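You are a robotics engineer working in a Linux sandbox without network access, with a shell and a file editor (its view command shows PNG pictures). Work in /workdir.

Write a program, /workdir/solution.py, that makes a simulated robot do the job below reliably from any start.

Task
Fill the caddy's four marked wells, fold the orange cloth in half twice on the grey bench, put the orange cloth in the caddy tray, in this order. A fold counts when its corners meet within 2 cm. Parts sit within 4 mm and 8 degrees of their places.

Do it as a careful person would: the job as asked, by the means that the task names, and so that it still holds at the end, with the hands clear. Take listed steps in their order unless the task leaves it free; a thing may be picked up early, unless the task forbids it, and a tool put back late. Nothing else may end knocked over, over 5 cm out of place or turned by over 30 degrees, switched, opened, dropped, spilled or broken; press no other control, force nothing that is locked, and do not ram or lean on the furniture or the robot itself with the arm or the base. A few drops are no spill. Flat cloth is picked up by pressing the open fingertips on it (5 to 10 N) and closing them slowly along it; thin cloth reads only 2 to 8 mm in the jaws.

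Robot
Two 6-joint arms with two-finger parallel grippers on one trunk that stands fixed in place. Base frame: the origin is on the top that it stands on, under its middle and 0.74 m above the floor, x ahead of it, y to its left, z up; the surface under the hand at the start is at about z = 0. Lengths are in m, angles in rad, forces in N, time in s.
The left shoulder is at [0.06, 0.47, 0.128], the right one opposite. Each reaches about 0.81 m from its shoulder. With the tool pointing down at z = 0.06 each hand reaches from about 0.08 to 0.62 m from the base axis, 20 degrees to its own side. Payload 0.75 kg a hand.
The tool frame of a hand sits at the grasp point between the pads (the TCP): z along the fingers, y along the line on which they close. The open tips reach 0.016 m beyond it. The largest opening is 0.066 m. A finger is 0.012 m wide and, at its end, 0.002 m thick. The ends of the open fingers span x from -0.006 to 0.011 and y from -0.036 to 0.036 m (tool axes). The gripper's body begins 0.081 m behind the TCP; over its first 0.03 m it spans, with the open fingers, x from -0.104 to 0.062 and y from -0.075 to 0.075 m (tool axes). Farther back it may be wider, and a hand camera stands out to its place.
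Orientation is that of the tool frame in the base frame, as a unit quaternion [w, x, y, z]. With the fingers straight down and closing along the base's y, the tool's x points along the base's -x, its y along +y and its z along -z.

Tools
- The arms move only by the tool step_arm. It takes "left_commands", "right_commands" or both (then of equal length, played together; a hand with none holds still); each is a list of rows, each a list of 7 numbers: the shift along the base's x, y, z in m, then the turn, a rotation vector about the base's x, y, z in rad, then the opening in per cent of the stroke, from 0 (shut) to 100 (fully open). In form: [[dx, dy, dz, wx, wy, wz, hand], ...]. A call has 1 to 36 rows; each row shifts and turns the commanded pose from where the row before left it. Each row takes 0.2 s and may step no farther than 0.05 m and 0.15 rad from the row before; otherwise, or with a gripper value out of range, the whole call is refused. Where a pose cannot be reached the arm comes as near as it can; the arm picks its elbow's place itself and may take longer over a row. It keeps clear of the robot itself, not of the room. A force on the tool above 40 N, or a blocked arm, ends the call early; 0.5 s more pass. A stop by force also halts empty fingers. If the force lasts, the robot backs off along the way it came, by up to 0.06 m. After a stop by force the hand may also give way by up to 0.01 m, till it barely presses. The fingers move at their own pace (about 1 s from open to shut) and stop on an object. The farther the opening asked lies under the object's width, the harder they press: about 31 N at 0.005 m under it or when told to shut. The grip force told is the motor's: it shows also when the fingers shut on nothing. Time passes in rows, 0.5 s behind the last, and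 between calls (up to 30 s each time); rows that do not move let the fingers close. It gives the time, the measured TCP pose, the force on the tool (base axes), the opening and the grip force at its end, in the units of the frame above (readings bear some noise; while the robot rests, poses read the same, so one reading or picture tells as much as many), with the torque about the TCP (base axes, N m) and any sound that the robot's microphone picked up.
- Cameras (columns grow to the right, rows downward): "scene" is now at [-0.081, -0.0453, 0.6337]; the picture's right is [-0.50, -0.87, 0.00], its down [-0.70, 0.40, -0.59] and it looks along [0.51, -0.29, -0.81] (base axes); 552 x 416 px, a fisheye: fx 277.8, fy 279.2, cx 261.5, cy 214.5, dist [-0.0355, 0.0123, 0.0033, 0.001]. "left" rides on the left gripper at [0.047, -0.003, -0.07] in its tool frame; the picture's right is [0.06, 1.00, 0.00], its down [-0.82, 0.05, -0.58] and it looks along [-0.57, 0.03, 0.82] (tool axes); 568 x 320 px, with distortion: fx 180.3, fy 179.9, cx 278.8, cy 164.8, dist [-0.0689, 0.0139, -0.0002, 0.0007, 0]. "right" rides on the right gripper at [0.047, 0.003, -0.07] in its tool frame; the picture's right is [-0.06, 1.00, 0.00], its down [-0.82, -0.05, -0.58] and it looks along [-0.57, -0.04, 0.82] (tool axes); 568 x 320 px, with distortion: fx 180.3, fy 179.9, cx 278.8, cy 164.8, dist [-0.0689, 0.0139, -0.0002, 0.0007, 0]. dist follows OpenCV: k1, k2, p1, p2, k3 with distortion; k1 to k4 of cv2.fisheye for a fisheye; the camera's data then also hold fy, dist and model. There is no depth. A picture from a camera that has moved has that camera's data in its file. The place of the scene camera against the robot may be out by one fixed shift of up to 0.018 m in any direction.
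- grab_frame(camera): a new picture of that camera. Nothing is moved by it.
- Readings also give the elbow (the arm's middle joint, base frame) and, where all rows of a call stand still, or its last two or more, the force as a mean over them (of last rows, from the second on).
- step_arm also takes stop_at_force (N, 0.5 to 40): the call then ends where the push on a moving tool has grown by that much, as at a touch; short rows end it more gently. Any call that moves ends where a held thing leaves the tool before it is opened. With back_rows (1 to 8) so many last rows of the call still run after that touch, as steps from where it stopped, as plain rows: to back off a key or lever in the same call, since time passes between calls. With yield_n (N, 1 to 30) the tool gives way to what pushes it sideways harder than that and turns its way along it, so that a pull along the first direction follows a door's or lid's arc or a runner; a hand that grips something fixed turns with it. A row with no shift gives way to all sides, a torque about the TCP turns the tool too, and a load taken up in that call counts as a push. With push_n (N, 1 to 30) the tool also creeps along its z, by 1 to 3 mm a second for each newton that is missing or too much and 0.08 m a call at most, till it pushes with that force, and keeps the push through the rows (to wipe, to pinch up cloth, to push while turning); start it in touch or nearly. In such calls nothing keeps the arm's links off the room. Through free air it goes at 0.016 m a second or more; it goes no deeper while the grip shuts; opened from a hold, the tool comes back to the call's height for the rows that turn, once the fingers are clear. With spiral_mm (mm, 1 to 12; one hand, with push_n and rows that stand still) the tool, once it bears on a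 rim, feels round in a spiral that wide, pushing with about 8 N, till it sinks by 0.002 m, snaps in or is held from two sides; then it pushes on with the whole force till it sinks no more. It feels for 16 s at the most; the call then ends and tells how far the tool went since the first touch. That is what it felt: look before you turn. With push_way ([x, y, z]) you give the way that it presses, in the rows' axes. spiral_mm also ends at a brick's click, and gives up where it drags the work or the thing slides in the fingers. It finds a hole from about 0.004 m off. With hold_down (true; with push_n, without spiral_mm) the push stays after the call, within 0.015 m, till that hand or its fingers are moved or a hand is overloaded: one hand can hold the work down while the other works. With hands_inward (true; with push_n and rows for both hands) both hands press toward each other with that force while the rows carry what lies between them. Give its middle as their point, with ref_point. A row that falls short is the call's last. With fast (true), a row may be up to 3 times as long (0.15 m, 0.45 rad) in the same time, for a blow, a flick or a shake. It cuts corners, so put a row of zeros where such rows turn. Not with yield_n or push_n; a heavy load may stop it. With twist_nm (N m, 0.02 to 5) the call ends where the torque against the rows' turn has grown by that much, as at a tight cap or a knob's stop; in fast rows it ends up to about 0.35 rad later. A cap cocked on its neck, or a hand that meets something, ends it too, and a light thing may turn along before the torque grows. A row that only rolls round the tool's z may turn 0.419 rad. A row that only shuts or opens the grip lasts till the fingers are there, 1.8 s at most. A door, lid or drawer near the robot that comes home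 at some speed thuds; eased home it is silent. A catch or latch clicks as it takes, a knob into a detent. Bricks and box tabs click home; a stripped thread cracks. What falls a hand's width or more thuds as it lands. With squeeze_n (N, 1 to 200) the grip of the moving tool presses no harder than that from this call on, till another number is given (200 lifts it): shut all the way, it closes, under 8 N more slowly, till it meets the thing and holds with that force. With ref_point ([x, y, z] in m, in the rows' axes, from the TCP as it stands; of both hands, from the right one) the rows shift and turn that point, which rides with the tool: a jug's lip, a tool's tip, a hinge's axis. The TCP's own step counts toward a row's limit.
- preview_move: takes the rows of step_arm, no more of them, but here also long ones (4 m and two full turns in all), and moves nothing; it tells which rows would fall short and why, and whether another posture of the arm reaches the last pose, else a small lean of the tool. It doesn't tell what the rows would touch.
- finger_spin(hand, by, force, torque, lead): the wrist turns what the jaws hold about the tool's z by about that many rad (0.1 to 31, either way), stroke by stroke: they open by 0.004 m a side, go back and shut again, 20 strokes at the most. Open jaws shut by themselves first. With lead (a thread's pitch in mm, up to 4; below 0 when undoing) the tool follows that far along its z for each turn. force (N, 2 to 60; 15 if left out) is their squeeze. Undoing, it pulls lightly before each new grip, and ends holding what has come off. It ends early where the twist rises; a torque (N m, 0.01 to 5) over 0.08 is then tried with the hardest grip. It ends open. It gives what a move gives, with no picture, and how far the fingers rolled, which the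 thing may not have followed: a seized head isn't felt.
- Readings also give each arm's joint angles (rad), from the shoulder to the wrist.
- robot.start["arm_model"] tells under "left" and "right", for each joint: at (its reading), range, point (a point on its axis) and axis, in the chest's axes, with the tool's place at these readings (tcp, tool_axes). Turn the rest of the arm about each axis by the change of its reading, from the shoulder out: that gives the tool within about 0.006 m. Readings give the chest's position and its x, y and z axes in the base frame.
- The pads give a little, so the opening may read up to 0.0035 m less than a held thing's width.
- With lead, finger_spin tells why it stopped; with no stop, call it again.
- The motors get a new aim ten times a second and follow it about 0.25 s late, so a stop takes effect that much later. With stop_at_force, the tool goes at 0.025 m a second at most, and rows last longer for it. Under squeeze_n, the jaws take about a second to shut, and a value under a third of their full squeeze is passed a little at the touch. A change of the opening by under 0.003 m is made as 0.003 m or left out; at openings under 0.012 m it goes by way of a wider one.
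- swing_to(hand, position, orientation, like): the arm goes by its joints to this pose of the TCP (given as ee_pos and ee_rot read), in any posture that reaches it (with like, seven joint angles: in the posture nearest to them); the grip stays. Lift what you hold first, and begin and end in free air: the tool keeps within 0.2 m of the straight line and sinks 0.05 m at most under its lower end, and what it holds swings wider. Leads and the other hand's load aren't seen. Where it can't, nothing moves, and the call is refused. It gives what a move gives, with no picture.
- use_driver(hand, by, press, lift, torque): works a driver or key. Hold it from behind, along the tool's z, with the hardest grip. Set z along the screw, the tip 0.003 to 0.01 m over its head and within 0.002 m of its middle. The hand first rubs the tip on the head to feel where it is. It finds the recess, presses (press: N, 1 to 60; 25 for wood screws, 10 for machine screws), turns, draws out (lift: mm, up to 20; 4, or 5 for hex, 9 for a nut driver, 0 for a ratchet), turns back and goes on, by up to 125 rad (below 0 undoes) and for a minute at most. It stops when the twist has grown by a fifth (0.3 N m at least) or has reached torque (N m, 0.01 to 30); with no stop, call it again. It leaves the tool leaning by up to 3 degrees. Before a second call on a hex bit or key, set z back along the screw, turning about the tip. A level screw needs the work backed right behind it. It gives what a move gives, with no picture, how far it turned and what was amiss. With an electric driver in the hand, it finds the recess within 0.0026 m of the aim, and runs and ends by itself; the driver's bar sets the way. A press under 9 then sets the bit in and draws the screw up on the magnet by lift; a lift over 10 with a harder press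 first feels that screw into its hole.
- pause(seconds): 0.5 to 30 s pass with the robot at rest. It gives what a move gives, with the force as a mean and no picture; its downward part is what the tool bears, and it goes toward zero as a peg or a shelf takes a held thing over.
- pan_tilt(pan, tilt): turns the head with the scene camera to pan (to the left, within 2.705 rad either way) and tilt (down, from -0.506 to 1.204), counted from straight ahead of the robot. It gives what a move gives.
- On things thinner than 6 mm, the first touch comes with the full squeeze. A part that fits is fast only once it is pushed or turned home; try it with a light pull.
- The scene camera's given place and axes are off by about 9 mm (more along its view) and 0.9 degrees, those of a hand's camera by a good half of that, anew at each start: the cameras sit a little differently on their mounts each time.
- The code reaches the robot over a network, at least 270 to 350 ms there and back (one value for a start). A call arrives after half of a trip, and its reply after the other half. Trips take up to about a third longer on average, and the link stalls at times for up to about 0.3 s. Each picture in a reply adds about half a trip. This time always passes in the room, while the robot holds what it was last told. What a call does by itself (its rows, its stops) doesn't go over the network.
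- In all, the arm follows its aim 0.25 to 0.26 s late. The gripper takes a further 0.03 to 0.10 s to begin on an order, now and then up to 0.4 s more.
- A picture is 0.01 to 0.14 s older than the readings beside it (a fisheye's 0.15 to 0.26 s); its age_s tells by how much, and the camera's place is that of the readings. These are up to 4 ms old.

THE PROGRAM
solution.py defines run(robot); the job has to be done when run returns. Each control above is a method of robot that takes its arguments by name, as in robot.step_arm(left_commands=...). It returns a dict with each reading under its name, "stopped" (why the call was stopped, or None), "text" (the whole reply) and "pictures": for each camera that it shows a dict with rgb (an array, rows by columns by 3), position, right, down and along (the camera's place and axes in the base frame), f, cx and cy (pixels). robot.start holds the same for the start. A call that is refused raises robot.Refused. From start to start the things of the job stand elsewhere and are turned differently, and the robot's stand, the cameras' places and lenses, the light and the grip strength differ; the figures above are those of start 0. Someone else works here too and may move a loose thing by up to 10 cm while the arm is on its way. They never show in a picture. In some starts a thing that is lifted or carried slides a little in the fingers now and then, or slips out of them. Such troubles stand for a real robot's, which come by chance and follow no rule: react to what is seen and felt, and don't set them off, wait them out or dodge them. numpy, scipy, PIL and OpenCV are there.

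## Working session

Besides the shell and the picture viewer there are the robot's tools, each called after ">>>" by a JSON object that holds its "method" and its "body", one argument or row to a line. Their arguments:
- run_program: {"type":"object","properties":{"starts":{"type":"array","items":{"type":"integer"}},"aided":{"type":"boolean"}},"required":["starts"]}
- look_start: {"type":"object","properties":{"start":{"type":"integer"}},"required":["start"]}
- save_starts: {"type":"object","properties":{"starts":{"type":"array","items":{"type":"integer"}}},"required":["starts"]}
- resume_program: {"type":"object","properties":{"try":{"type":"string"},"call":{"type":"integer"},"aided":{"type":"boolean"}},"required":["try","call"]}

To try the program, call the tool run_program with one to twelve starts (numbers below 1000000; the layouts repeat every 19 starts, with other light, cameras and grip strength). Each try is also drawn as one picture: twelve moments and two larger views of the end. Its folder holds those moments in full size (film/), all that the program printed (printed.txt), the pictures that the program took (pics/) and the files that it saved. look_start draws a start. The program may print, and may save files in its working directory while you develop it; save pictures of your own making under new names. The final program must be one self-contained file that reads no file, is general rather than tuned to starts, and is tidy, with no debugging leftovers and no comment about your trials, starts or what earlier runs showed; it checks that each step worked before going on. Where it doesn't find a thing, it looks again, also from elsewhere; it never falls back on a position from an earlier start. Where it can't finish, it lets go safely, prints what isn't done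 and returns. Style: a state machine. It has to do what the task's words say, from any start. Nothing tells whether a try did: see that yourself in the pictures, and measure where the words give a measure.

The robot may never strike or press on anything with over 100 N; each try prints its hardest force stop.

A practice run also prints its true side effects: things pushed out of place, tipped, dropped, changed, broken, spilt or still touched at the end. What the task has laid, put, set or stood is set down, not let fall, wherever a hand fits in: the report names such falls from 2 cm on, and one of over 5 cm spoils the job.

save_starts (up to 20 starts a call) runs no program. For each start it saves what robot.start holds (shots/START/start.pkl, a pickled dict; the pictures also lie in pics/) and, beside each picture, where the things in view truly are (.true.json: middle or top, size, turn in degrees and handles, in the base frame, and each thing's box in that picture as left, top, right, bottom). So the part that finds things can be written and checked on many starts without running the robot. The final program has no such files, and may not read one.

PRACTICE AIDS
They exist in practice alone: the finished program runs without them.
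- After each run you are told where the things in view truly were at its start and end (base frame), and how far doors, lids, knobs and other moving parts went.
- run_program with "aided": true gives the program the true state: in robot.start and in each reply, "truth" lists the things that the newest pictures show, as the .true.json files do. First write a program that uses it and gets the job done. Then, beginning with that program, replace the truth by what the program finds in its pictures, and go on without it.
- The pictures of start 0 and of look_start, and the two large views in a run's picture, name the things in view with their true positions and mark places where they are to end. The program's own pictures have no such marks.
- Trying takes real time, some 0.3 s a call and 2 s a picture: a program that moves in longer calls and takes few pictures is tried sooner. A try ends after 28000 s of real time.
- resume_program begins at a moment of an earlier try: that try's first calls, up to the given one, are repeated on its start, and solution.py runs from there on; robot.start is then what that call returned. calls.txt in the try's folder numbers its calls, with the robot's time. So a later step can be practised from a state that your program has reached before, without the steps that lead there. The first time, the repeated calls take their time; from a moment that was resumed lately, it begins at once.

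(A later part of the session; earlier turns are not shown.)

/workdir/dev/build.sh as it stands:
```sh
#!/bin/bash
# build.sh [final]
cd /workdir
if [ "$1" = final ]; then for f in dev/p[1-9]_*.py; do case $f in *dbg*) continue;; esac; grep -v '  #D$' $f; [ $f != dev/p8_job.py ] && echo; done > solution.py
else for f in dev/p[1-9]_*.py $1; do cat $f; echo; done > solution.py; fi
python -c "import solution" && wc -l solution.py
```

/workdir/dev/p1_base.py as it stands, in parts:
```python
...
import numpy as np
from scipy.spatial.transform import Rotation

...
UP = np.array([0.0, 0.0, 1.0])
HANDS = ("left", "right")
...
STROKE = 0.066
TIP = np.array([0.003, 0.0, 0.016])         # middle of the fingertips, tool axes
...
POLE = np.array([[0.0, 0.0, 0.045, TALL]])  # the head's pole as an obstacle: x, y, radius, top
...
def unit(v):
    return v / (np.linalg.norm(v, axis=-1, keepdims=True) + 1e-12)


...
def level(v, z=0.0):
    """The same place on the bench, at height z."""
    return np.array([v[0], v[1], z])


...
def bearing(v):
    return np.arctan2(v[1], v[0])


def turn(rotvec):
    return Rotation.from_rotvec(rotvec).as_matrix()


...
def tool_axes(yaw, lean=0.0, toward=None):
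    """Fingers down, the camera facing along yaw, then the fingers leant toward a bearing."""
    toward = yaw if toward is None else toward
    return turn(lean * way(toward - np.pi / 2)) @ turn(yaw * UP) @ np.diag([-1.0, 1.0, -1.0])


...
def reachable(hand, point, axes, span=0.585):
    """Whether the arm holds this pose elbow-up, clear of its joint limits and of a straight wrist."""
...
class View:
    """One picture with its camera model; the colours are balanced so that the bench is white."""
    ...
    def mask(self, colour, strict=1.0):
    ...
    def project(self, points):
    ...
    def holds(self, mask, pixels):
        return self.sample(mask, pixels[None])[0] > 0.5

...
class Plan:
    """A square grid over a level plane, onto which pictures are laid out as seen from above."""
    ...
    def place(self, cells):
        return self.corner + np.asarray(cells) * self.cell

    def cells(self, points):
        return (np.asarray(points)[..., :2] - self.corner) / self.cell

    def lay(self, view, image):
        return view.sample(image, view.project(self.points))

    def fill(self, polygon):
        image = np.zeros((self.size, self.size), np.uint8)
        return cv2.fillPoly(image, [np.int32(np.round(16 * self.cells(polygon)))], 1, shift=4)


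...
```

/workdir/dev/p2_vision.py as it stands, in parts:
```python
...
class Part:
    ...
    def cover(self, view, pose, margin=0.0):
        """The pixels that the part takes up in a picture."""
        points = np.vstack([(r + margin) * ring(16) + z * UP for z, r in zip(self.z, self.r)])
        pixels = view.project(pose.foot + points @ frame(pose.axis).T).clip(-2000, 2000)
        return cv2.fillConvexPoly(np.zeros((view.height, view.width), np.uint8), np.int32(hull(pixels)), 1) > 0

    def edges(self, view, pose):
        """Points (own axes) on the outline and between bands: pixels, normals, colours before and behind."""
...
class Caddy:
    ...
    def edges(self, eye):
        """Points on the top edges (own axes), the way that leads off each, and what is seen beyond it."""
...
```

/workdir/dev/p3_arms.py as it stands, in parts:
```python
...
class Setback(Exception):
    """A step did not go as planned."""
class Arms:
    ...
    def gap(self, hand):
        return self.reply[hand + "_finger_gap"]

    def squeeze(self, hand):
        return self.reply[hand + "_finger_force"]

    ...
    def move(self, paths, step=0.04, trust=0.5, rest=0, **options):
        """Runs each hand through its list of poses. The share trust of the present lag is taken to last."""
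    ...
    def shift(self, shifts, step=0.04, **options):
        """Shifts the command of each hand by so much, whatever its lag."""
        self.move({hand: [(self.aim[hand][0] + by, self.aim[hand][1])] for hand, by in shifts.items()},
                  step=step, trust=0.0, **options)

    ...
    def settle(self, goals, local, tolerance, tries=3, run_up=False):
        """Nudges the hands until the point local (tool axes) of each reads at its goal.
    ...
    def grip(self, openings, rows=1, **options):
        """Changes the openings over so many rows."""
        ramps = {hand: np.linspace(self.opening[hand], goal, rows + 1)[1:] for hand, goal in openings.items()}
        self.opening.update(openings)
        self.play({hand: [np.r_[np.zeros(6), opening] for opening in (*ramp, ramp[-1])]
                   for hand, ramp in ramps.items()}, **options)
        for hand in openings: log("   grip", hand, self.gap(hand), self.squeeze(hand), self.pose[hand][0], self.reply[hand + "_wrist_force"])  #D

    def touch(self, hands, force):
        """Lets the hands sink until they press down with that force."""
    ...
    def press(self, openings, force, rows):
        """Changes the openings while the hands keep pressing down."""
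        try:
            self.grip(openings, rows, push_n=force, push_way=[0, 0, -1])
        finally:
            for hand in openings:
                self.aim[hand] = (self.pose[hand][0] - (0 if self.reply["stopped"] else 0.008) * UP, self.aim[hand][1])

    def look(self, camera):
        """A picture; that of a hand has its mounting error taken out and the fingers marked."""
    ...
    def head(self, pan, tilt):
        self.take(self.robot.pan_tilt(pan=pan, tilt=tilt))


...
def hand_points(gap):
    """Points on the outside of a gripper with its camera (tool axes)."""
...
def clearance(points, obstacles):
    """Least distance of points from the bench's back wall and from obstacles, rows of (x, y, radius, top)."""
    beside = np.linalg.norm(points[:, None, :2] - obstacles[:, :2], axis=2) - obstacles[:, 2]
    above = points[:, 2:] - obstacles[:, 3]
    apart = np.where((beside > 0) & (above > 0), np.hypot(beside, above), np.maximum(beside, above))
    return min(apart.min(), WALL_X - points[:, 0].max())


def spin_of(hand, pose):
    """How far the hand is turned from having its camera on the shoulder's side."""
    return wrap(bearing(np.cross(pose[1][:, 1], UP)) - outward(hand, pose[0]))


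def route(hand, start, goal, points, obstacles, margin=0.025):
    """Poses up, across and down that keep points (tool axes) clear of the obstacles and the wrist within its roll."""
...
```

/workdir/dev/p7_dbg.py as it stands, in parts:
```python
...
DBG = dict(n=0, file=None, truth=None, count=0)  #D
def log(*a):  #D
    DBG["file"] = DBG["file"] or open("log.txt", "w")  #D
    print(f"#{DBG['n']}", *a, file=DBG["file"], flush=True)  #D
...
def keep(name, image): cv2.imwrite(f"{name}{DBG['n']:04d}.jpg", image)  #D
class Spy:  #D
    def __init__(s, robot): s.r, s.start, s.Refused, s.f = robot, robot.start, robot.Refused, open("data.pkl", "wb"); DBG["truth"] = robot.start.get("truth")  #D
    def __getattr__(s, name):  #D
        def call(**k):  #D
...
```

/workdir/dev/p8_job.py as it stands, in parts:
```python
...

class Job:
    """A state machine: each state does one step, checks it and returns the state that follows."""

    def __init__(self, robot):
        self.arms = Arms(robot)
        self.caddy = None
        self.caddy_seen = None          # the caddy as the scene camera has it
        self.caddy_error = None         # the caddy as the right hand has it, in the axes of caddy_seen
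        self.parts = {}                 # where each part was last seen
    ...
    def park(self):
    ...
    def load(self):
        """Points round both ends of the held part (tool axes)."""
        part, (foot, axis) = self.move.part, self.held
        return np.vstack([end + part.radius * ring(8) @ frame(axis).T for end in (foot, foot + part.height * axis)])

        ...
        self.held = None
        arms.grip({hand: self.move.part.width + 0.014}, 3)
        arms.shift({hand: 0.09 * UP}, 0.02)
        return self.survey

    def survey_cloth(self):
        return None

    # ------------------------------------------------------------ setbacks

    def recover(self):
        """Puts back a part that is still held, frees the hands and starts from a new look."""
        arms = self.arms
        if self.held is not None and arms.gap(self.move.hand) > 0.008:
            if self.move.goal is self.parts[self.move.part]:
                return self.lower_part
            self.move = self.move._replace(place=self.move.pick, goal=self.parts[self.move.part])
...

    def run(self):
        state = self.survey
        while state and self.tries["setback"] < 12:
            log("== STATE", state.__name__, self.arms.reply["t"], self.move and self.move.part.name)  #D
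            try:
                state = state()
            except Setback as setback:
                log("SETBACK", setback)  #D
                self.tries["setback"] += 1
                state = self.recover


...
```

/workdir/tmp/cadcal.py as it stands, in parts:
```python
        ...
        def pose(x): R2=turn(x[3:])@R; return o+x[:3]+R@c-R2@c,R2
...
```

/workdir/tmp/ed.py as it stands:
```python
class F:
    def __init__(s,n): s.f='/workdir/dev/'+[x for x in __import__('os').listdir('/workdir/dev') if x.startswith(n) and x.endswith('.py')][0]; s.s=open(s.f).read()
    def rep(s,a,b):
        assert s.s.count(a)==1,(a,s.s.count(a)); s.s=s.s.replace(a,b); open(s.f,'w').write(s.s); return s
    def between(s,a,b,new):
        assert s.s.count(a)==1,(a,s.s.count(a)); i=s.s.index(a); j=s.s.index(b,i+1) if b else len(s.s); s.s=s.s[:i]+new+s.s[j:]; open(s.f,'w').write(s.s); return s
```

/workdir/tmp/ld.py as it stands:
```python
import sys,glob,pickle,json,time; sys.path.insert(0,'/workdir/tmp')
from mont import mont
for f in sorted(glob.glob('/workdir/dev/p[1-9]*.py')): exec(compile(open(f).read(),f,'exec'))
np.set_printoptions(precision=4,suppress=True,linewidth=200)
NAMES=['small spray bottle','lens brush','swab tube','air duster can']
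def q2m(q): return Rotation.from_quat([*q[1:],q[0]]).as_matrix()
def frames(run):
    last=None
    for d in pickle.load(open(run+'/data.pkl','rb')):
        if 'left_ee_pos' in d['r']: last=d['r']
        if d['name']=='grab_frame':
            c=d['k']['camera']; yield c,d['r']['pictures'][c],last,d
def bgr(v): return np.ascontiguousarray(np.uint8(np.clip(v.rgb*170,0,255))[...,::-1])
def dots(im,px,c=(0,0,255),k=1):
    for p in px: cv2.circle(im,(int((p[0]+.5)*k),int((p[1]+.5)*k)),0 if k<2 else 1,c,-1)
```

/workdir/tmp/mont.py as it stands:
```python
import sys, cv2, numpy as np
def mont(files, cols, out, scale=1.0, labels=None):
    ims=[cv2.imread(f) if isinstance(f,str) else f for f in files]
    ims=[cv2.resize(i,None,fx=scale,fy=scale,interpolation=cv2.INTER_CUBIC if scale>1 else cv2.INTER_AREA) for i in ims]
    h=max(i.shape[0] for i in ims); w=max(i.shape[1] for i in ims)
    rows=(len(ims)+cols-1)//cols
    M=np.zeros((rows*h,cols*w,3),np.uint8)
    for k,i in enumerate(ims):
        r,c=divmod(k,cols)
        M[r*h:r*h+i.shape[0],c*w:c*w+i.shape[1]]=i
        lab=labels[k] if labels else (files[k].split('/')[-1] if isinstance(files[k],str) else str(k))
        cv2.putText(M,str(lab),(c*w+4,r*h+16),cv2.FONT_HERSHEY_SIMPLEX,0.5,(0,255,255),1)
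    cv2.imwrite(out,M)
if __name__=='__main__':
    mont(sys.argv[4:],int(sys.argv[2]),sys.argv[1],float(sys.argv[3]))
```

View /workdir/tmp/a.png

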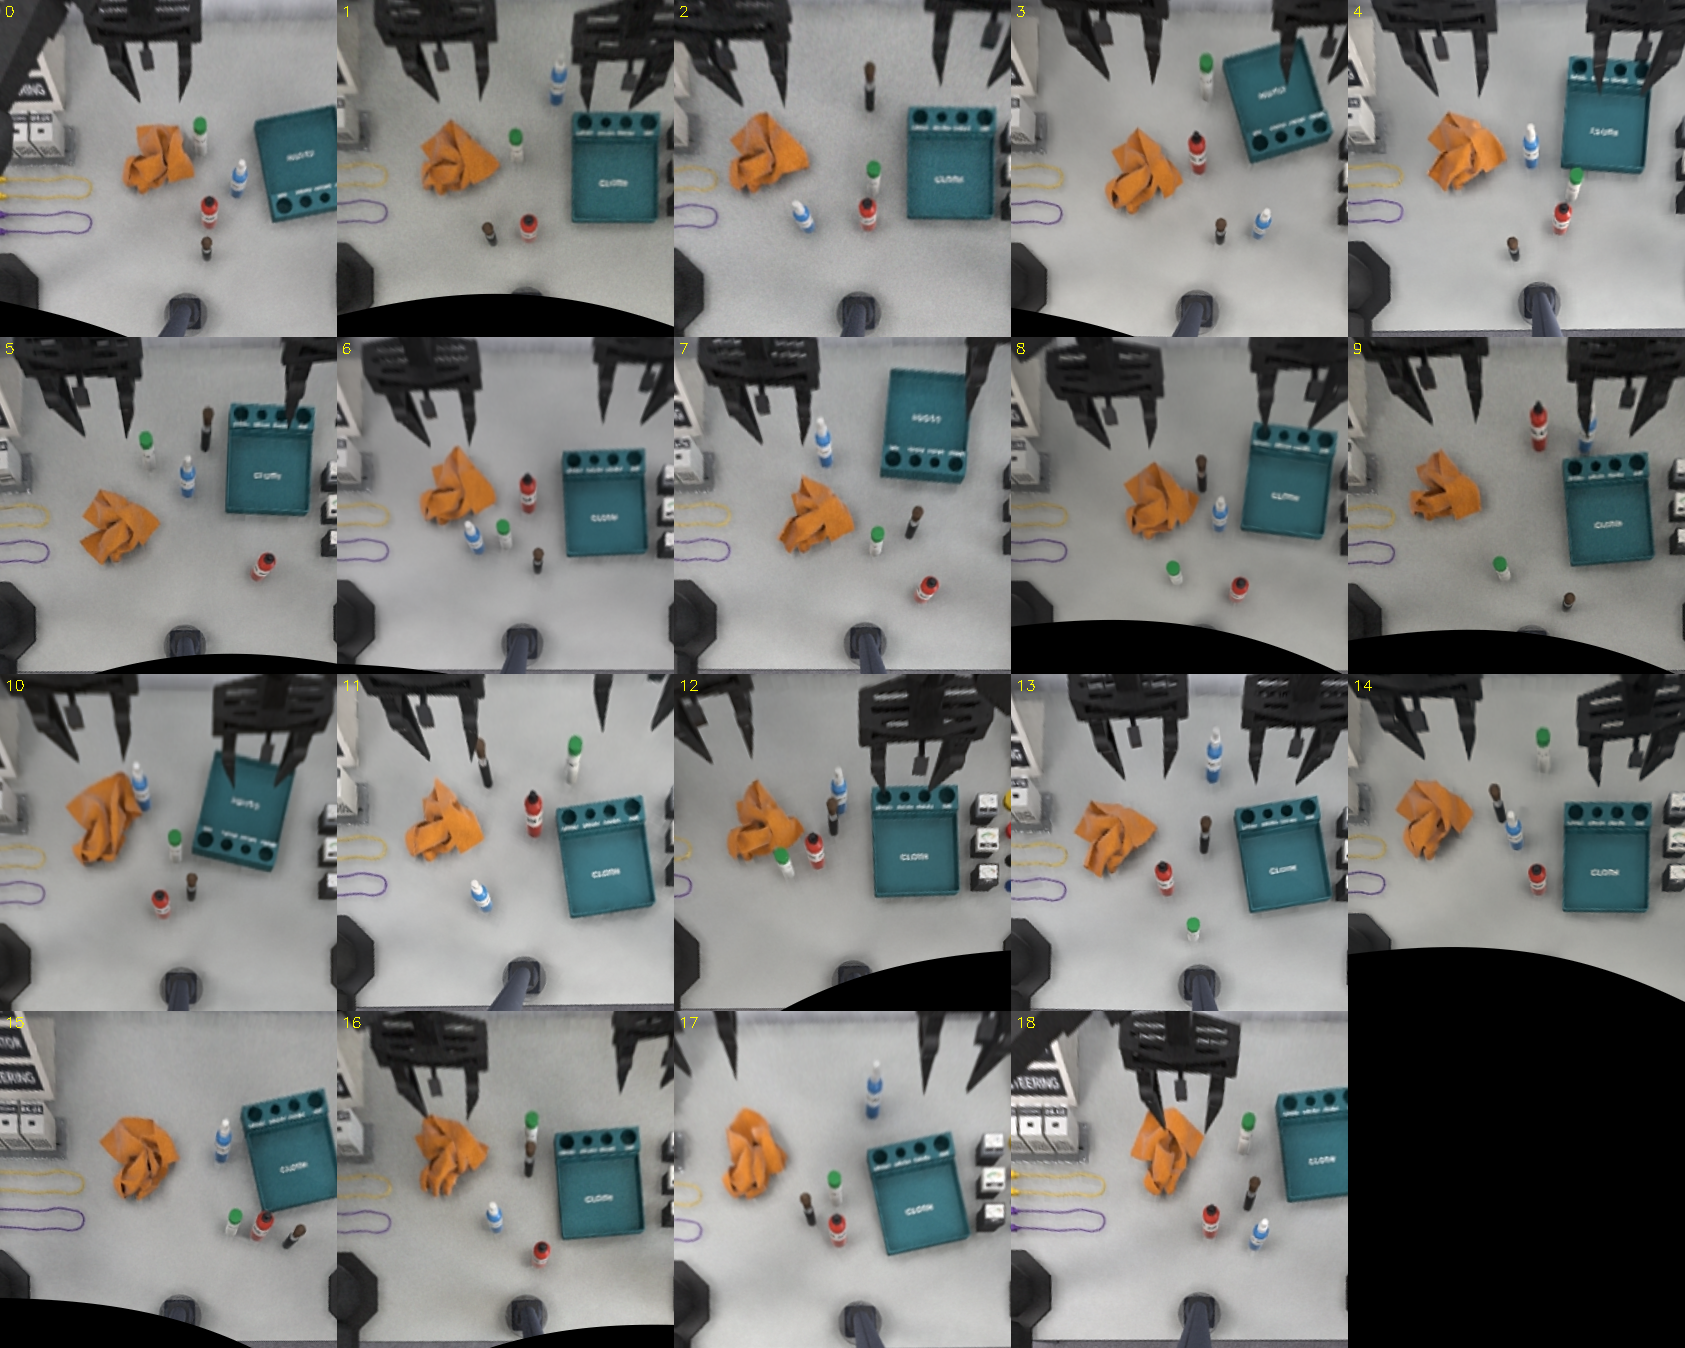

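```bash
cd /workdir; python tmp/mont.py tmp/a.png 4 0.85 $(ls runs/007_start*/pics/0[12]*_scene.png runs/007_start*/pics/02*_right.png runs/005_start3/pics/02*scene.png runs/006_start3/pics/03[02]*.png | head -16); ls runs/007_start*/pics/0[12]*_scene.png runs/007_start*/pics/02*_right.png
```

```text
runs/007_start1/pics/021_scene.png
runs/007_start1/pics/024_scene.png
runs/007_start1/pics/026_right.png
runs/007_start15/pics/020_scene.png
runs/007_start15/pics/023_scene.png
runs/007_start15/pics/025_right.png
runs/007_start18/pics/020_scene.png
runs/007_start18/pics/023_scene.png
runs/007_start18/pics/025_right.png
runs/007_start9/pics/020_scene.png
runs/007_start9/pics/023_scene.png
runs/007_start9/pics/025_right.png
```

View /workdir/tmp/a.png

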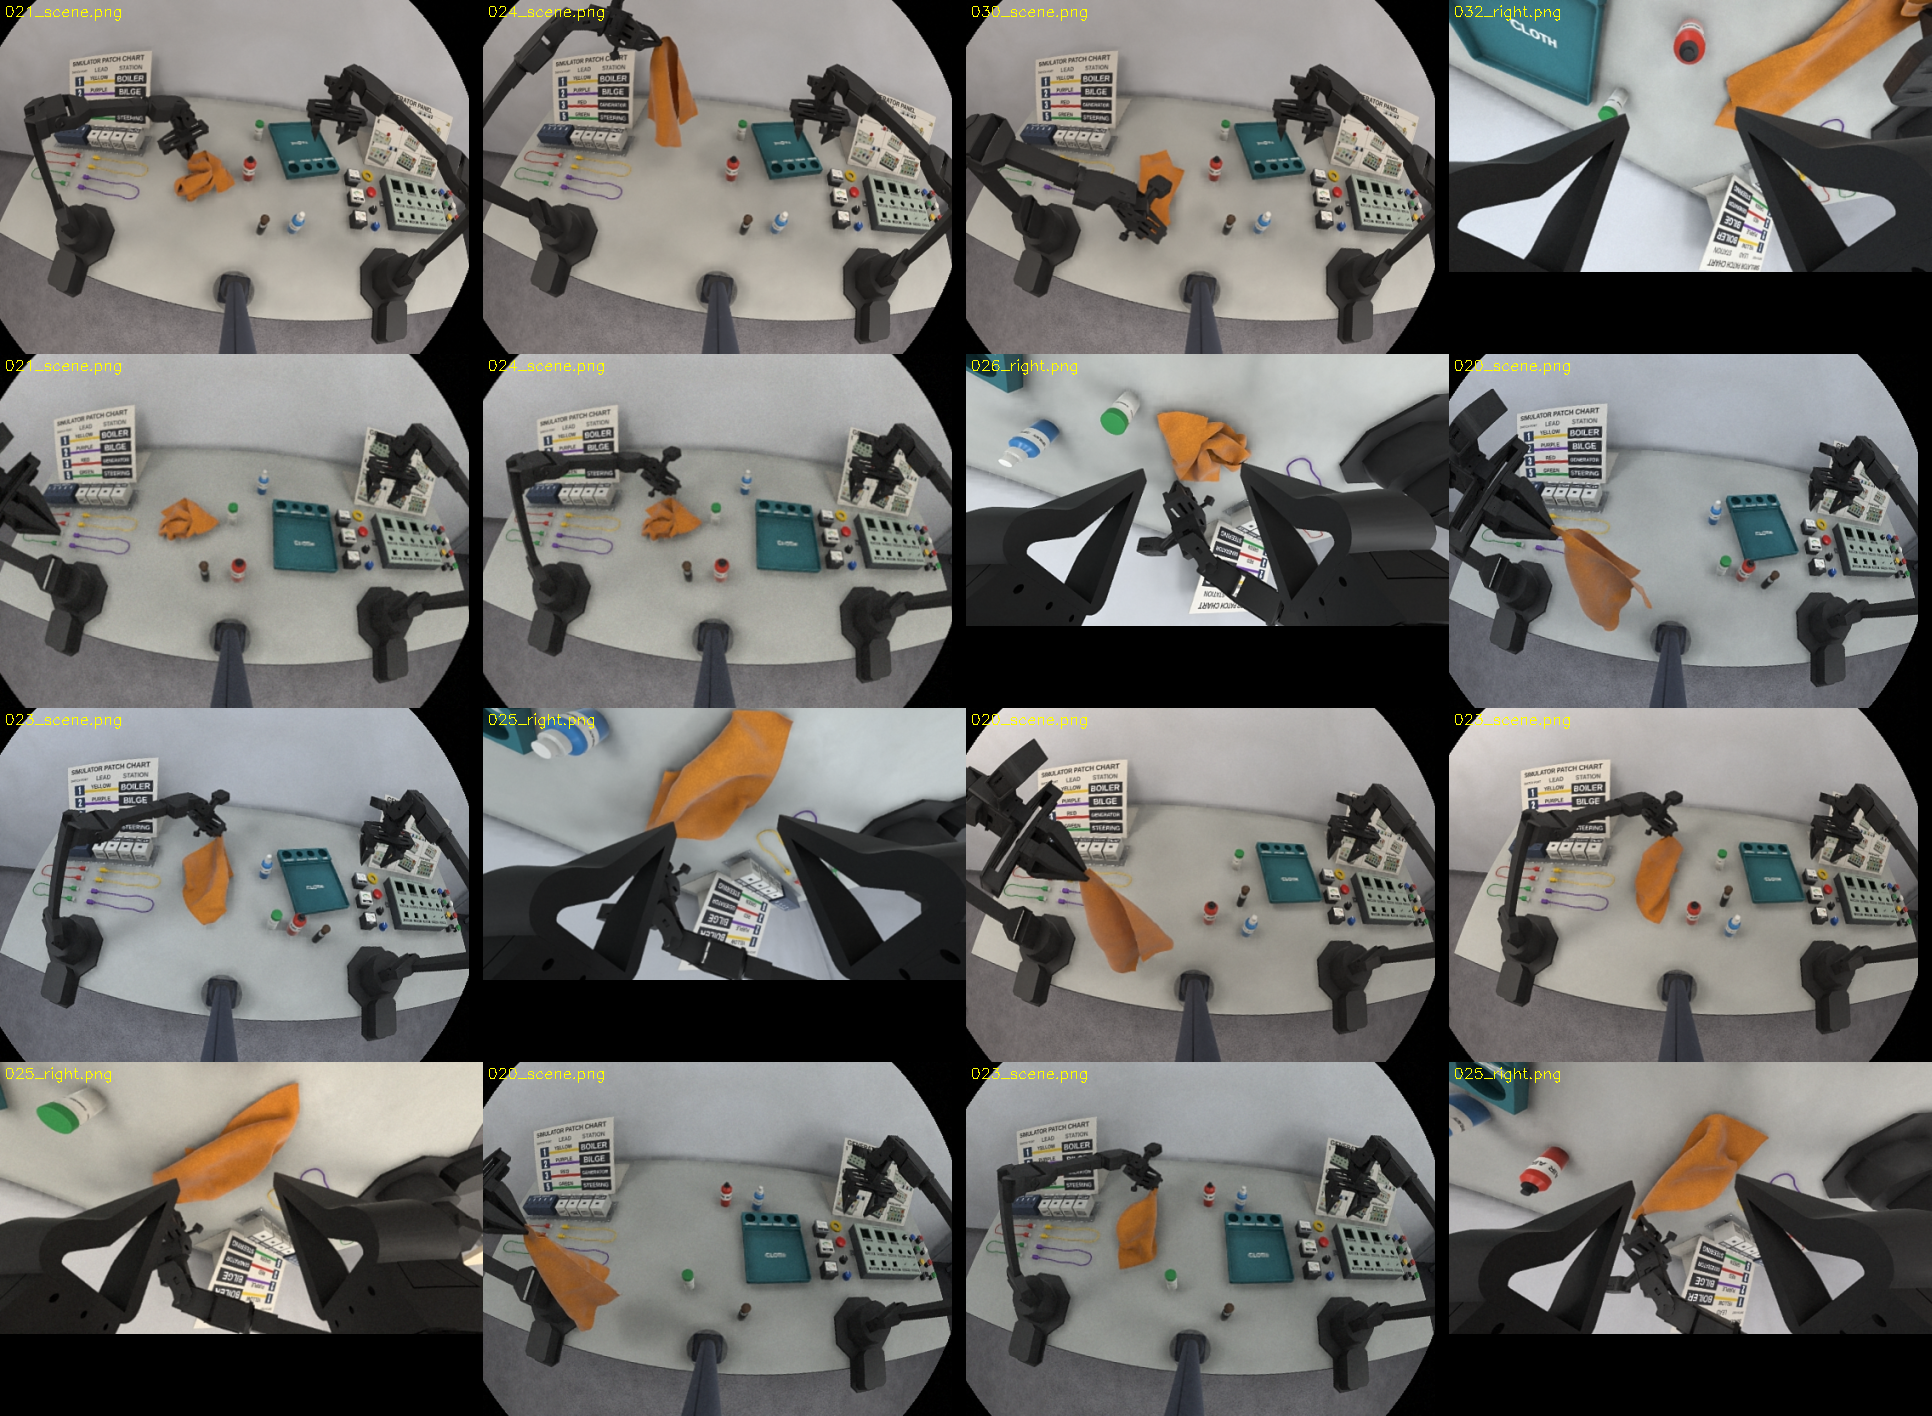

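```bash
cd /workdir; for s in 2 3 4 11 12 13 16 17; do echo "== $s $(tail -1 runs/011_start$s/calls.txt | cut -c1-80) $(grep -c 'STATE survey_cloth' runs/011_start$s/log.txt)"; done; python - <<'E'
import json
for s in range(19):
    t=json.load(open(f'shots/{s}/pics/000_scene.true.json'))
    t=t if isinstance(t,list) else t.get('things',t)
    T={o['name']:o for o in t}
    print(s,T['teal caddy']['centre'],T['teal caddy'].get('yaw'),T.get('grey bench',{}).get('top'),T.get('yellow patch lead',{}).get('centre'))
print(T['orange cloth'],T['yellow patch lead'],[k for k in T])
E
```

```text
== 2 167 300.7 s grab_frame 1
== 3 393 732.3 s grab_frame 1
== 4 153 277.6 s grab_frame 1
== 11 186 334.8 s grab_frame 1
== 12 212 406.1 s grab_frame 1
== 13 145 262.9 s grab_frame 1
== 16 406 870.1 s step_arm 0
== 17 404 777.8 s grab_frame 0
0 [0.366, -0.29, 0.014] 100.0 [0.341, -0.125, 0.0] [0.326, 0.334, 0.003]
1 [0.331, -0.209, 0.014] -90.0 [0.341, -0.025, 0.0] [0.326, 0.434, 0.003]
2 [0.348, -0.215, 0.014] -91.0 [0.341, -0.025, 0.0] [0.325, 0.434, 0.003]
3 [0.516, -0.179, 0.014] 108.0 [0.341, -0.025, 0.0] [0.325, 0.434, 0.003]
4 [0.451, -0.165, 0.014] -95.0 [0.341, -0.025, 0.0] [0.326, 0.434, 0.003]
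5 [0.449, -0.206, 0.014] -92.0 [0.341, -0.025, 0.0] [0.325, 0.434, 0.003]
6 [0.351, -0.202, 0.014] -87.0 [0.341, -0.025, 0.0] [0.326, 0.434, 0.003]
7 [0.529, -0.148, 0.014] 85.0 [0.341, -0.025, 0.0] [0.326, 0.434, 0.003]
8 [0.395, -0.206, 0.014] -97.0 [0.341, -0.025, 0.0] [0.325, 0.434, 0.003]
9 [0.327, -0.187, 0.014] -86.0 [0.341, -0.025, 0.0] [0.326, 0.434, 0.003]
10 [0.433, -0.151, 0.014] 77.0 [0.341, -0.025, 0.0] [0.325, 0.434, 0.003]
11 [0.283, -0.191, 0.014] -82.0 [0.341, -0.025, 0.0] [0.325, 0.434, 0.003]
12 [0.333, -0.15, 0.014] -88.0 [0.341, 0.025, 0.0] [0.325, 0.484, 0.003]
13 [0.327, -0.2, 0.014] -80.0 [0.341, -0.025, 0.0] [0.326, 0.434, 0.003]
14 [0.295, -0.151, 0.014] -90.0 [0.341, 0.025, 0.0] [0.326, 0.484, 0.003]
15 [0.395, -0.271, 0.014] -77.0 [0.341, -0.125, 0.0] None
16 [0.321, -0.179, 0.014] -85.0 [0.341, -0.025, 0.0] [0.326, 0.434, 0.003]
17 [0.307, -0.144, 0.014] -79.0 [0.341, 0.025, 0.0] [0.326, 0.484, 0.003]
18 [0.418, -0.303, 0.014] -83.0 [0.341, -0.125, 0.0] [0.326, 0.334, 0.003]
{'name': 'orange cloth', 'centre': [0.394, 0.078, 0.018], 'corners': [[0.299, 0.075, 0.009], [0.446, -0.013, 0.005], [0.488, 0.124, 0.022], [0.4, 0.172, 0.001]], 'top_z': 0.051, 'own_corners': [[0.297, 0.093, 0.021], [0.359, 0.062, 0.003], [0.386, 0.014, 0.01], [0.4, 0.172, 0.001]], 'lies_open': 0.29, 'box': [156, 105, 217, 168]} {'name': 'yellow patch lead', 'centre': [0.326, 0.334, 0.003], 'corners': [[0.305, 0.443, 0.007], [0.309, 0.242, 0.002], [0.339, 0.24, 0.002], [0.347, 0.443, 0.007]], 'top_z': 0.007, 'box': [76, 166, 138, 195]} ['teal caddy', 'small spray bottle', 'lens brush', 'swab tube', 'air duster can', 'orange cloth', 'grey bench', 'caddy tray', 'white panel meter', 'grey panel meter', 'black panel meter', 'yellow patch lead', 'purple patch lead', 'red mushroom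 head', 'black pointer knob', 'blue pointer knob']
```

```bash
cd /workdir; cat > dev/p5_cloth.py <<'E'
# ---------------------------------------------------------------- the cloth

SIDE = 0.275                # length of the cloth's edges
INSET = 0.024               # a corner is pinched this far in along its diagonal
JAWS = 0.03                 # opening at which a pinch begins

Corner = namedtuple("Corner", "score tip inward")
Pinch = namedtuple("Pinch", "cost corner axes")


def fit_line(points):
    """The middle of the points, their direction from the first to the last, and how far they stray from it."""
    middle = points.mean(0)
    _, spread, axes = np.linalg.svd(points - middle, full_matrices=False)
    return middle, axes[0] * np.sign(axes[0] @ (points[-1] - points[0])), spread[1] / np.sqrt(len(points))


def crossing(a, along_a, b, along_b):
    return a + along_a * np.cross(b - a, along_b)[2] / (np.cross(along_a, along_b)[2] + 1e-12)


class Outline:
    """The cloth's outline on the bench as one picture shows it, counter-clockwise in even steps."""

    STEP = 0.002

    def __init__(self, view, middle, half, cell):
        self.plan = plan = Plan(middle, half, cell, 0.002)
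        orange = np.uint8(plan.lay(view, view.mask("orange", 1.2) & view.free) > 0.5)
        contours = cv2.findContours(orange, cv2.RETR_EXTERNAL, cv2.CHAIN_APPROX_NONE)[0]
        contour = max(contours, key=cv2.contourArea, default=np.zeros((1, 1, 2), np.int32))
        self.area = cv2.contourArea(contour) * cell ** 2
        if self.area < 3e-4:
            raise Setback("the cloth is not in sight")
        points = gaussian_filter1d(plan.place(contour[::-1, 0]), 1.0, axis=0, mode="wrap")
        length = np.r_[0, np.cumsum(np.linalg.norm(np.diff(points, axis=0), axis=1))]
        steps = np.arange(0, length[-1], self.STEP)
        self.points = np.c_[np.interp(steps, length, points[:, 0]), np.interp(steps, length, points[:, 1]), 0 * steps]
        clear = cv2.erode(np.uint8(view.free), np.ones((7, 7), np.uint8), borderValue=0)
        self.seen = view.holds(clear, view.project(self.points)) & (np.abs(self.points - middle)[:, :2].max(1) < half - 3 * cell)
        self.middle = level(plan.place(np.argwhere(plan.fill(self.points))[:, ::-1].mean(0)))
        self.view = view  #D

    def arm(self, index, side, length):
        """The outline that leads off a point to one side, as far as it is seen."""
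        indices = (index + side * np.arange(2, int(length / self.STEP))) % len(self.points)
        return self.points[indices[np.cumprod(self.seen[indices]) > 0]]

    def corners(self, length=0.045):
        """The outline's tips, best first; the score is near 1 for a sharp right angle between straight edges."""
        ahead, behind = (unit(np.roll(self.points, shift, axis=0) - self.points) for shift in (-7, 7))
        bend = np.arctan2(np.cross(-behind, ahead)[:, 2], (-behind * ahead).sum(1))
        corners = []
        for index in np.flatnonzero((bend > 0.6) & (bend == maximum_filter1d(bend, 13, mode="wrap")) & self.seen):
            arms = [self.arm(index, side, length) for side in (1, -1)]
            if min(map(len, arms)) < 6:
                continue
            (a, along_a, stray_a), (b, along_b, stray_b) = map(fit_line, arms)
            tip, angle = crossing(a, along_a, b, along_b), np.arccos(np.clip(along_a @ along_b, -1, 1))
            blunt = np.linalg.norm(tip - self.points[index])
            flaws = np.array([(angle - 1.53) / 0.3, stray_a / 0.002, stray_b / 0.002, blunt / 0.007])
            corners.append(Corner(1 / (1 + flaws @ flaws), tip if blunt < 0.006 else self.points[index], unit(along_a + along_b)))
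        return sorted(corners, key=first, reverse=True)


def pinch_at(corner, axes):
    """The TCP that has the fingertips on the bench at a corner."""
    return corner.tip + INSET * corner.inward - axes @ TIP


def pinches(hand, corner, obstacles):
    """The ways to pinch a corner, cheapest first; both fingertips always meet the bench together."""
    near = np.vstack([obstacles[np.linalg.norm(obstacles[:, :2] - corner.tip[:2], axis=1) < 0.2], POLE])
    options = []
    for flip in (np.pi, 0.0):
        for skew in (0.0, 0.4, -0.4, 0.8, -0.8):
            for lean in (0.0, 0.2, -0.2, 0.4, -0.4, 0.6):
                axes = tool_axes(bearing(corner.inward) + flip + skew, lean)
                tcp = pinch_at(corner, axes)
                if reachable(hand, tcp, axes, 0.575) and reachable(hand, tcp + 0.03 * UP, axes):
                    room = clearance(tcp + hand_points(STROKE) @ axes.T, near)
                    cost = 2 * skew ** 2 + 3 * lean ** 2 + 0.3 * spin_of(hand, (tcp, axes)) ** 2
                    if room > 0.003:
                        options.append(Pinch(cost + max(0.0, 0.02 - room) ** 2 / 1e-4, corner, axes))
    return sorted(options, key=first)
E
python - <<'E'
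exec(open('/workdir/tmp/ed.py').read())
F('p1').rep("from scipy.spatial.transform import Rotation","from scipy.ndimage import gaussian_filter1d, maximum_filter1d\nfrom scipy.spatial.transform import Rotation")
f=F('p8')
f.rep('class Job:','class Wells:')
f.between('    def survey_cloth(self):','    # ------------------------------------------------------------ setbacks','')
f.between('    def run(self):',None,'')
f=F('p7')
f.rep('''DBG["truth"] = robot.start.get("truth")  #D
''','''DBG["truth"] = robot.start.get("truth"); s.fix()  #D
    def fix(s):  #D
        if "left" not in (s.start.get("pictures") or {}) or "right" not in s.start["pictures"] or "left_ee_pos" not in s.start:  #D
            s.start = dict(s.pause(seconds=0.5)); s.start["pictures"] = {h: s.grab_frame(camera=h)["pictures"][h] for h in HANDS}  #D
''')
f.s+='''def truth(name="orange cloth"): return next((t for t in DBG["truth"] or [] if t["name"] == name), None)  #D
def show(outline, corners=(), marks=(), name="c"):  #D
    plan = outline.plan; k = 420 / plan.size; im = cv2.resize(np.uint8(np.clip(plan.lay(outline.view, outline.view.rgb) * 170, 0, 255))[..., ::-1].transpose(1, 0, 2)[::-1, ::-1].copy(), None, fx=k, fy=k, interpolation=cv2.INTER_CUBIC)  #D
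    px = lambda p: tuple(int(v) for v in (plan.size - 0.5 - plan.cells(p)[::-1]) * k)  #D
    for i, c in enumerate(corners):  #D
        cv2.line(im, px(c.tip), px(c.tip - 0.015 * c.inward), (255, 0, 0), 1); cv2.putText(im, f"{c.score:.2f}"[1:], px(c.tip - 0.02 * c.inward), 0, 0.4, (255, 0, 0), 1)  #D
    for m in marks: cv2.circle(im, px(m), 4, (0, 0, 255), 1)  #D
    t = truth()  #D
    if t:  #D
        for i, c in enumerate(t["own_corners"]): cv2.putText(im, str(i), tuple(np.add(px(np.array(c)), (-4, 4))), 0, 0.4, (0, 110, 0), 1)  #D
        log("TRUTH", t["lies_open"], np.array(t["own_corners"]).ravel())  #D
    keep(name, im)  #D
'''
open(f.f,'w').write(f.s)
E
cat > dev/p9_fold.py <<'E'

class Job(Wells):

    def see_cloth(self):
        """Parks the hands and takes the cloth's outline from the scene camera."""
        self.park()
        self.arms.head(0.25, 1.05)
        view = self.arms.look("scene")
        view.free = ~np.any([part.cover(view, pose, 0.01) for part, pose in self.parts.items()], 0)
        outline = Outline(view, np.array([0.36, 0.12, 0.0]), 0.36, 0.002)
        show(outline, outline.corners(), name="s")  #D
        return outline

    def find_lane(self):
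        """The y of the strip of bench that has most room."""
        obstacles = self.obstacles()
        beside = obstacles[(obstacles[:, 0] > 0.12) & (obstacles[:, 0] < 0.56)]
        ys = np.arange(0.0, 0.22, 0.005)
        room = (np.abs(beside[:, 1] - ys[:, None]) - beside[:, 2]).min(1)
        log("lane", ys[room.argmax()], room.max())  #D
        return ys[room.argmax()]

    def see_corner(self, hand, corner, reach):
        """The corner as a hand's camera shows it, within reach of where it was expected."""
        outline = Outline(self.arms.look(hand), corner.tip, 0.11, 0.001)
        found = [c for c in outline.corners(0.035)
                 if np.linalg.norm(c.tip - corner.tip) < reach and c.inward @ corner.inward > 0.7]
        show(outline, found, [corner.tip], "h")  #D
        if not found:
            raise Setback("the cloth's corner is not where it was")
        return max(found, key=lambda c: c.score - np.linalg.norm(c.tip - corner.tip) / reach)

    def pinch(self, plans):
        """Pinches a corner with each of the hands, after two closer looks."""
        arms, paths = self.arms, {}
        for hand, plan in plans.items():
            arms.opening[hand] = STROKE
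            goal = (pinch_at(plan.corner, plan.axes) + 0.09 * plan.axes[:, 2] / plan.axes[2, 2], plan.axes)
            poses = route(hand, arms.pose[hand], goal, hand_points(STROKE), self.obstacles())
            paths[hand] = poses + poses[-1:] * (4 - len(poses))
        arms.move(paths, 0.045)
        for reach, height in ((0.05, 0.025), (0.02, 0.008)):
            for hand, plan in plans.items():
                corner = self.see_corner(hand, plan.corner, reach)
                log("corner", hand, corner, "moved", (1000 * (corner.tip - plan.corner.tip)).round(1))  #D
                twist = np.cross(plan.corner.inward, corner.inward)
                plans[hand] = Pinch(plan.cost, corner, turn(twist) @ plan.axes)
                arms.opening[hand] = STROKE if height > 0.01 else JAWS
            goals = {hand: pinch_at(plan.corner, plan.axes) + height * UP for hand, plan in plans.items()}
            arms.move({hand: [(goals[hand], plans[hand].axes)] for hand in plans}, 0.02, 1.0)
        arms.settle(goals, np.zeros(3), np.array([0.003, 0.003, 0.006]))
        arms.touch(plans, 7)
        for hand in plans: log("touch", hand, (1000 * (arms.pose[hand][0] - pinch_at(*plans[hand][1:]))).round(1))  #D
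        for rows in (7, 2):
            try:
                arms.press({hand: 0.0 for hand in plans}, 7, rows)
                break
            except Setback:
                pass
        arms.shift({hand: 0.04 * UP for hand in plans}, 0.015)
        for hand in plans: log("PINCH", hand, arms.gap(hand), arms.squeeze(hand), plans[hand].cost)  #D
        return all(arms.gap(hand) > 0.0006 for hand in plans)

    def let_go(self, hands):
        self.arms.grip({hand: 0.035 for hand in hands}, 3)
        self.arms.shift({hand: 0.08 * UP for hand in hands}, 0.03)

    def survey_cloth(self):
        self.clutter = self.clutter[self.clutter[:, 3] > 0.035] if not self.tries["cloth"] else self.clutter
        self.tries["cloth"] += 1
        self.outline = self.see_cloth()
        if self.tries["cloth"] == 1:
            gaps = np.linalg.norm(self.clutter[:, None, :2] - self.outline.points[:, :2], axis=2).min(1)
            self.clutter = self.clutter[(gaps > 0.035) & (np.linalg.norm(self.clutter[:, :2] - self.outline.middle[:2], axis=1) > 0.08)]
            self.lane = self.find_lane()
        return self.hang_corner if self.tries["cloth"] < 5 else None

    def hang_corner(self):
        """Hangs the cloth from one corner and lays it on its side, which brings more corners out."""
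        arms, hand = self.arms, "left"
        options = [(option.cost - 8 * corner.score, option) for corner in self.outline.corners()
                   for option in pinches(hand, corner, self.obstacles())[:1]]
        plans = {hand: min(options, key=first)[1]}
        if self.pinch(plans):
            tcp, axes = arms.pose[hand]
            yaw = -np.pi / 2 + 0.2
            top = np.array([0.17, self.lane + 0.02, 0.42])
            arms.move({hand: [(level(tcp + 0.3 * (self.outline.middle - tcp), 0.2), axes), (top, tool_axes(yaw, 0.7))]}, 0.035, rest=5)
            keep("v", cv2.cvtColor(np.uint8(np.clip(arms.look("scene").rgb * 170, 0, 255)), cv2.COLOR_RGB2BGR))  #D
            path = [(np.array([x, self.lane + 0.02, z]), tool_axes(yaw, lean)) for x, z, lean in
                    ((0.17, 0.36, 0.6), (0.24, 0.3, 0.5), (0.44, 0.1, 0.3), (0.52, 0.04, 0.2), (0.55, 0.03, 0.2))]
            arms.move({hand: path}, 0.03)
        self.let_go([hand])
        return self.survey_cloth

    def run(self):
        state = self.survey
        while state and self.tries["setback"] < 12:
            log("== STATE", state.__name__, self.arms.reply["t"], self.move and self.move.part.name)  #D
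            try:
                state = state()
            except Setback as setback:
                log("SETBACK", setback)  #D
                self.tries["setback"] += 1
                state = self.survey_cloth if self.tries["cloth"] else self.recover


def run(robot):
    robot = Spy(robot)  #D
    Job(robot).run()
E
dev/build.sh; python - <<'E'
exec(open('/workdir/tmp/ld.py').read())
import os; os.chdir('/workdir/tmp')
ims=[]
for s in range(19):
    st=pickle.load(open(f'../shots/{s}/start.pkl','rb'))
    t=json.load(open(f'../shots/{s}/pics/000_scene.true.json')); DBG['truth']=t if isinstance(t,list) else t['things']
    v=View(st['pictures']['scene']); t0=time.time()
    o=Outline(v,np.array(truth()['centre']),0.17,0.002); c=o.corners(); 
    show(o,c); ims.append(cv2.imread('c0000.jpg'))
print(time.time()-t0, np.cross(o.points,np.roll(o.points,-1,0))[:,2].sum())
mont(ims,7,'a.png',0.65)
E
```

```text
1473 solution.py
0.021243572235107422 0.046849321038979375
```

View /workdir/tmp/a.png

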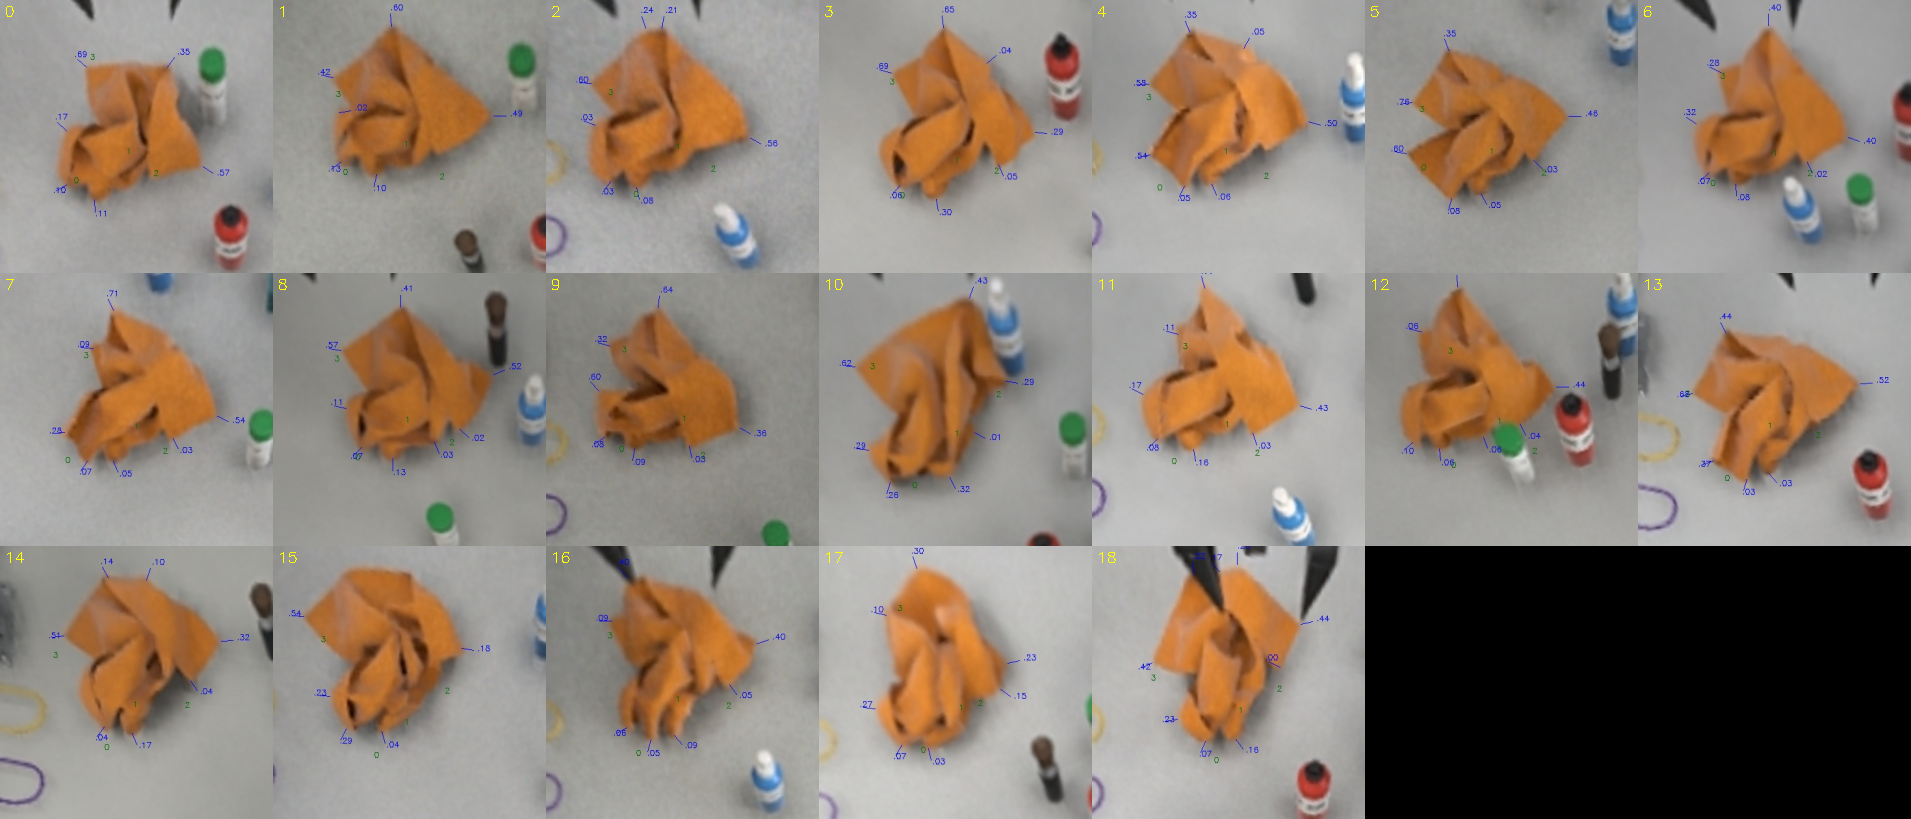

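>>> {"method": "resume_program", "body": {
  "try": "011_start2",
  "call": 167,
  "aided": true
}}

```text
start 2: the program ran to its end; ended at 427 s after 64 calls; force stops 0; side effects: none; picture: runs/013_start2/film.png
truly, at the start (base frame, m): teal caddy middle [0.348, -0.215, 0.014], turned -91.0 degrees; small spray bottle middle [0.213, 0.121, 0.05], turned -128.0 degrees; lens brush middle [0.494, -0.028, 0.048], turned 159.0 degrees; swab tube middle [0.298, -0.034, 0.04], turned 46.0 degrees; air duster can middle [0.218, -0.021, 0.05], turned -30.0 degrees; orange cloth middle [0.363, 0.215, 0.019], its own corners [[0.291, 0.273, 0.012], [0.35, 0.22, 0.001], [0.323, 0.176, 0.025], [0.419, 0.305, 0.001]], 29% lying open; grey bench top [0.341, -0.025, 0.0], turned -90.0 degrees; caddy tray top [0.321, -0.214, 0.004], turned -91.0 degrees; white panel meter middle [0.326, -0.36, 0.021], turned -90.0 degrees; black panel meter middle [0.246, -0.36, 0.021], turned -90.0 degrees; grey panel meter middle [0.406, -0.36, 0.021], turned -90.0 degrees; yellow patch lead middle [0.325, 0.434, 0.003]; red mushroom head middle [0.364, -0.438, 0.013], turned -90.0 degrees; black pointer knob middle [0.298, -0.438, 0.01], turned -90.0 degrees; purple patch lead middle [0.237, 0.434, 0.003]; blue pointer knob middle [0.237, -0.438, 0.01], turned -90.0 degrees
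truly, at the end (base frame, m): teal caddy middle [0.344, -0.217, 0.014], turned -92.0 degrees; small spray bottle middle [0.444, -0.145, 0.054], turned -137.0 degrees; lens brush middle [0.442, -0.196, 0.052], turned 154.0 degrees; swab tube middle [0.442, -0.24, 0.044], turned 26.0 degrees; air duster can middle [0.441, -0.292, 0.054], turned -42.0 degrees; orange cloth middle [0.362, 0.218, 0.017], its own corners [[0.292, 0.269, 0.01], [0.349, 0.219, 0.001], [0.326, 0.164, 0.015], [0.401, 0.322, 0.001]], 29% lying open; grey bench top [0.341, -0.025, 0.0], turned -90.0 degrees; caddy tray top [0.316, -0.216, 0.004], turned -92.0 degrees; blue pointer knob middle [0.237, -0.438, 0.01], turned -90.0 degrees; black pointer knob middle [0.298, -0.438, 0.01], turned -90.0 degrees; purple network plug middle [0.217, 0.57, 0.007], turned 0.0 degrees; black panel meter middle [0.246, -0.36, 0.021], turned -90.0 degrees; purple patch lead middle [0.237, 0.434, 0.003]; purple network plug middle [0.259, 0.57, 0.007], turned 0.0 degrees; red mushroom head middle [0.364, -0.438, 0.013], turned -90.0 degrees; white panel meter middle [0.326, -0.36, 0.021], turned -90.0 degrees
```

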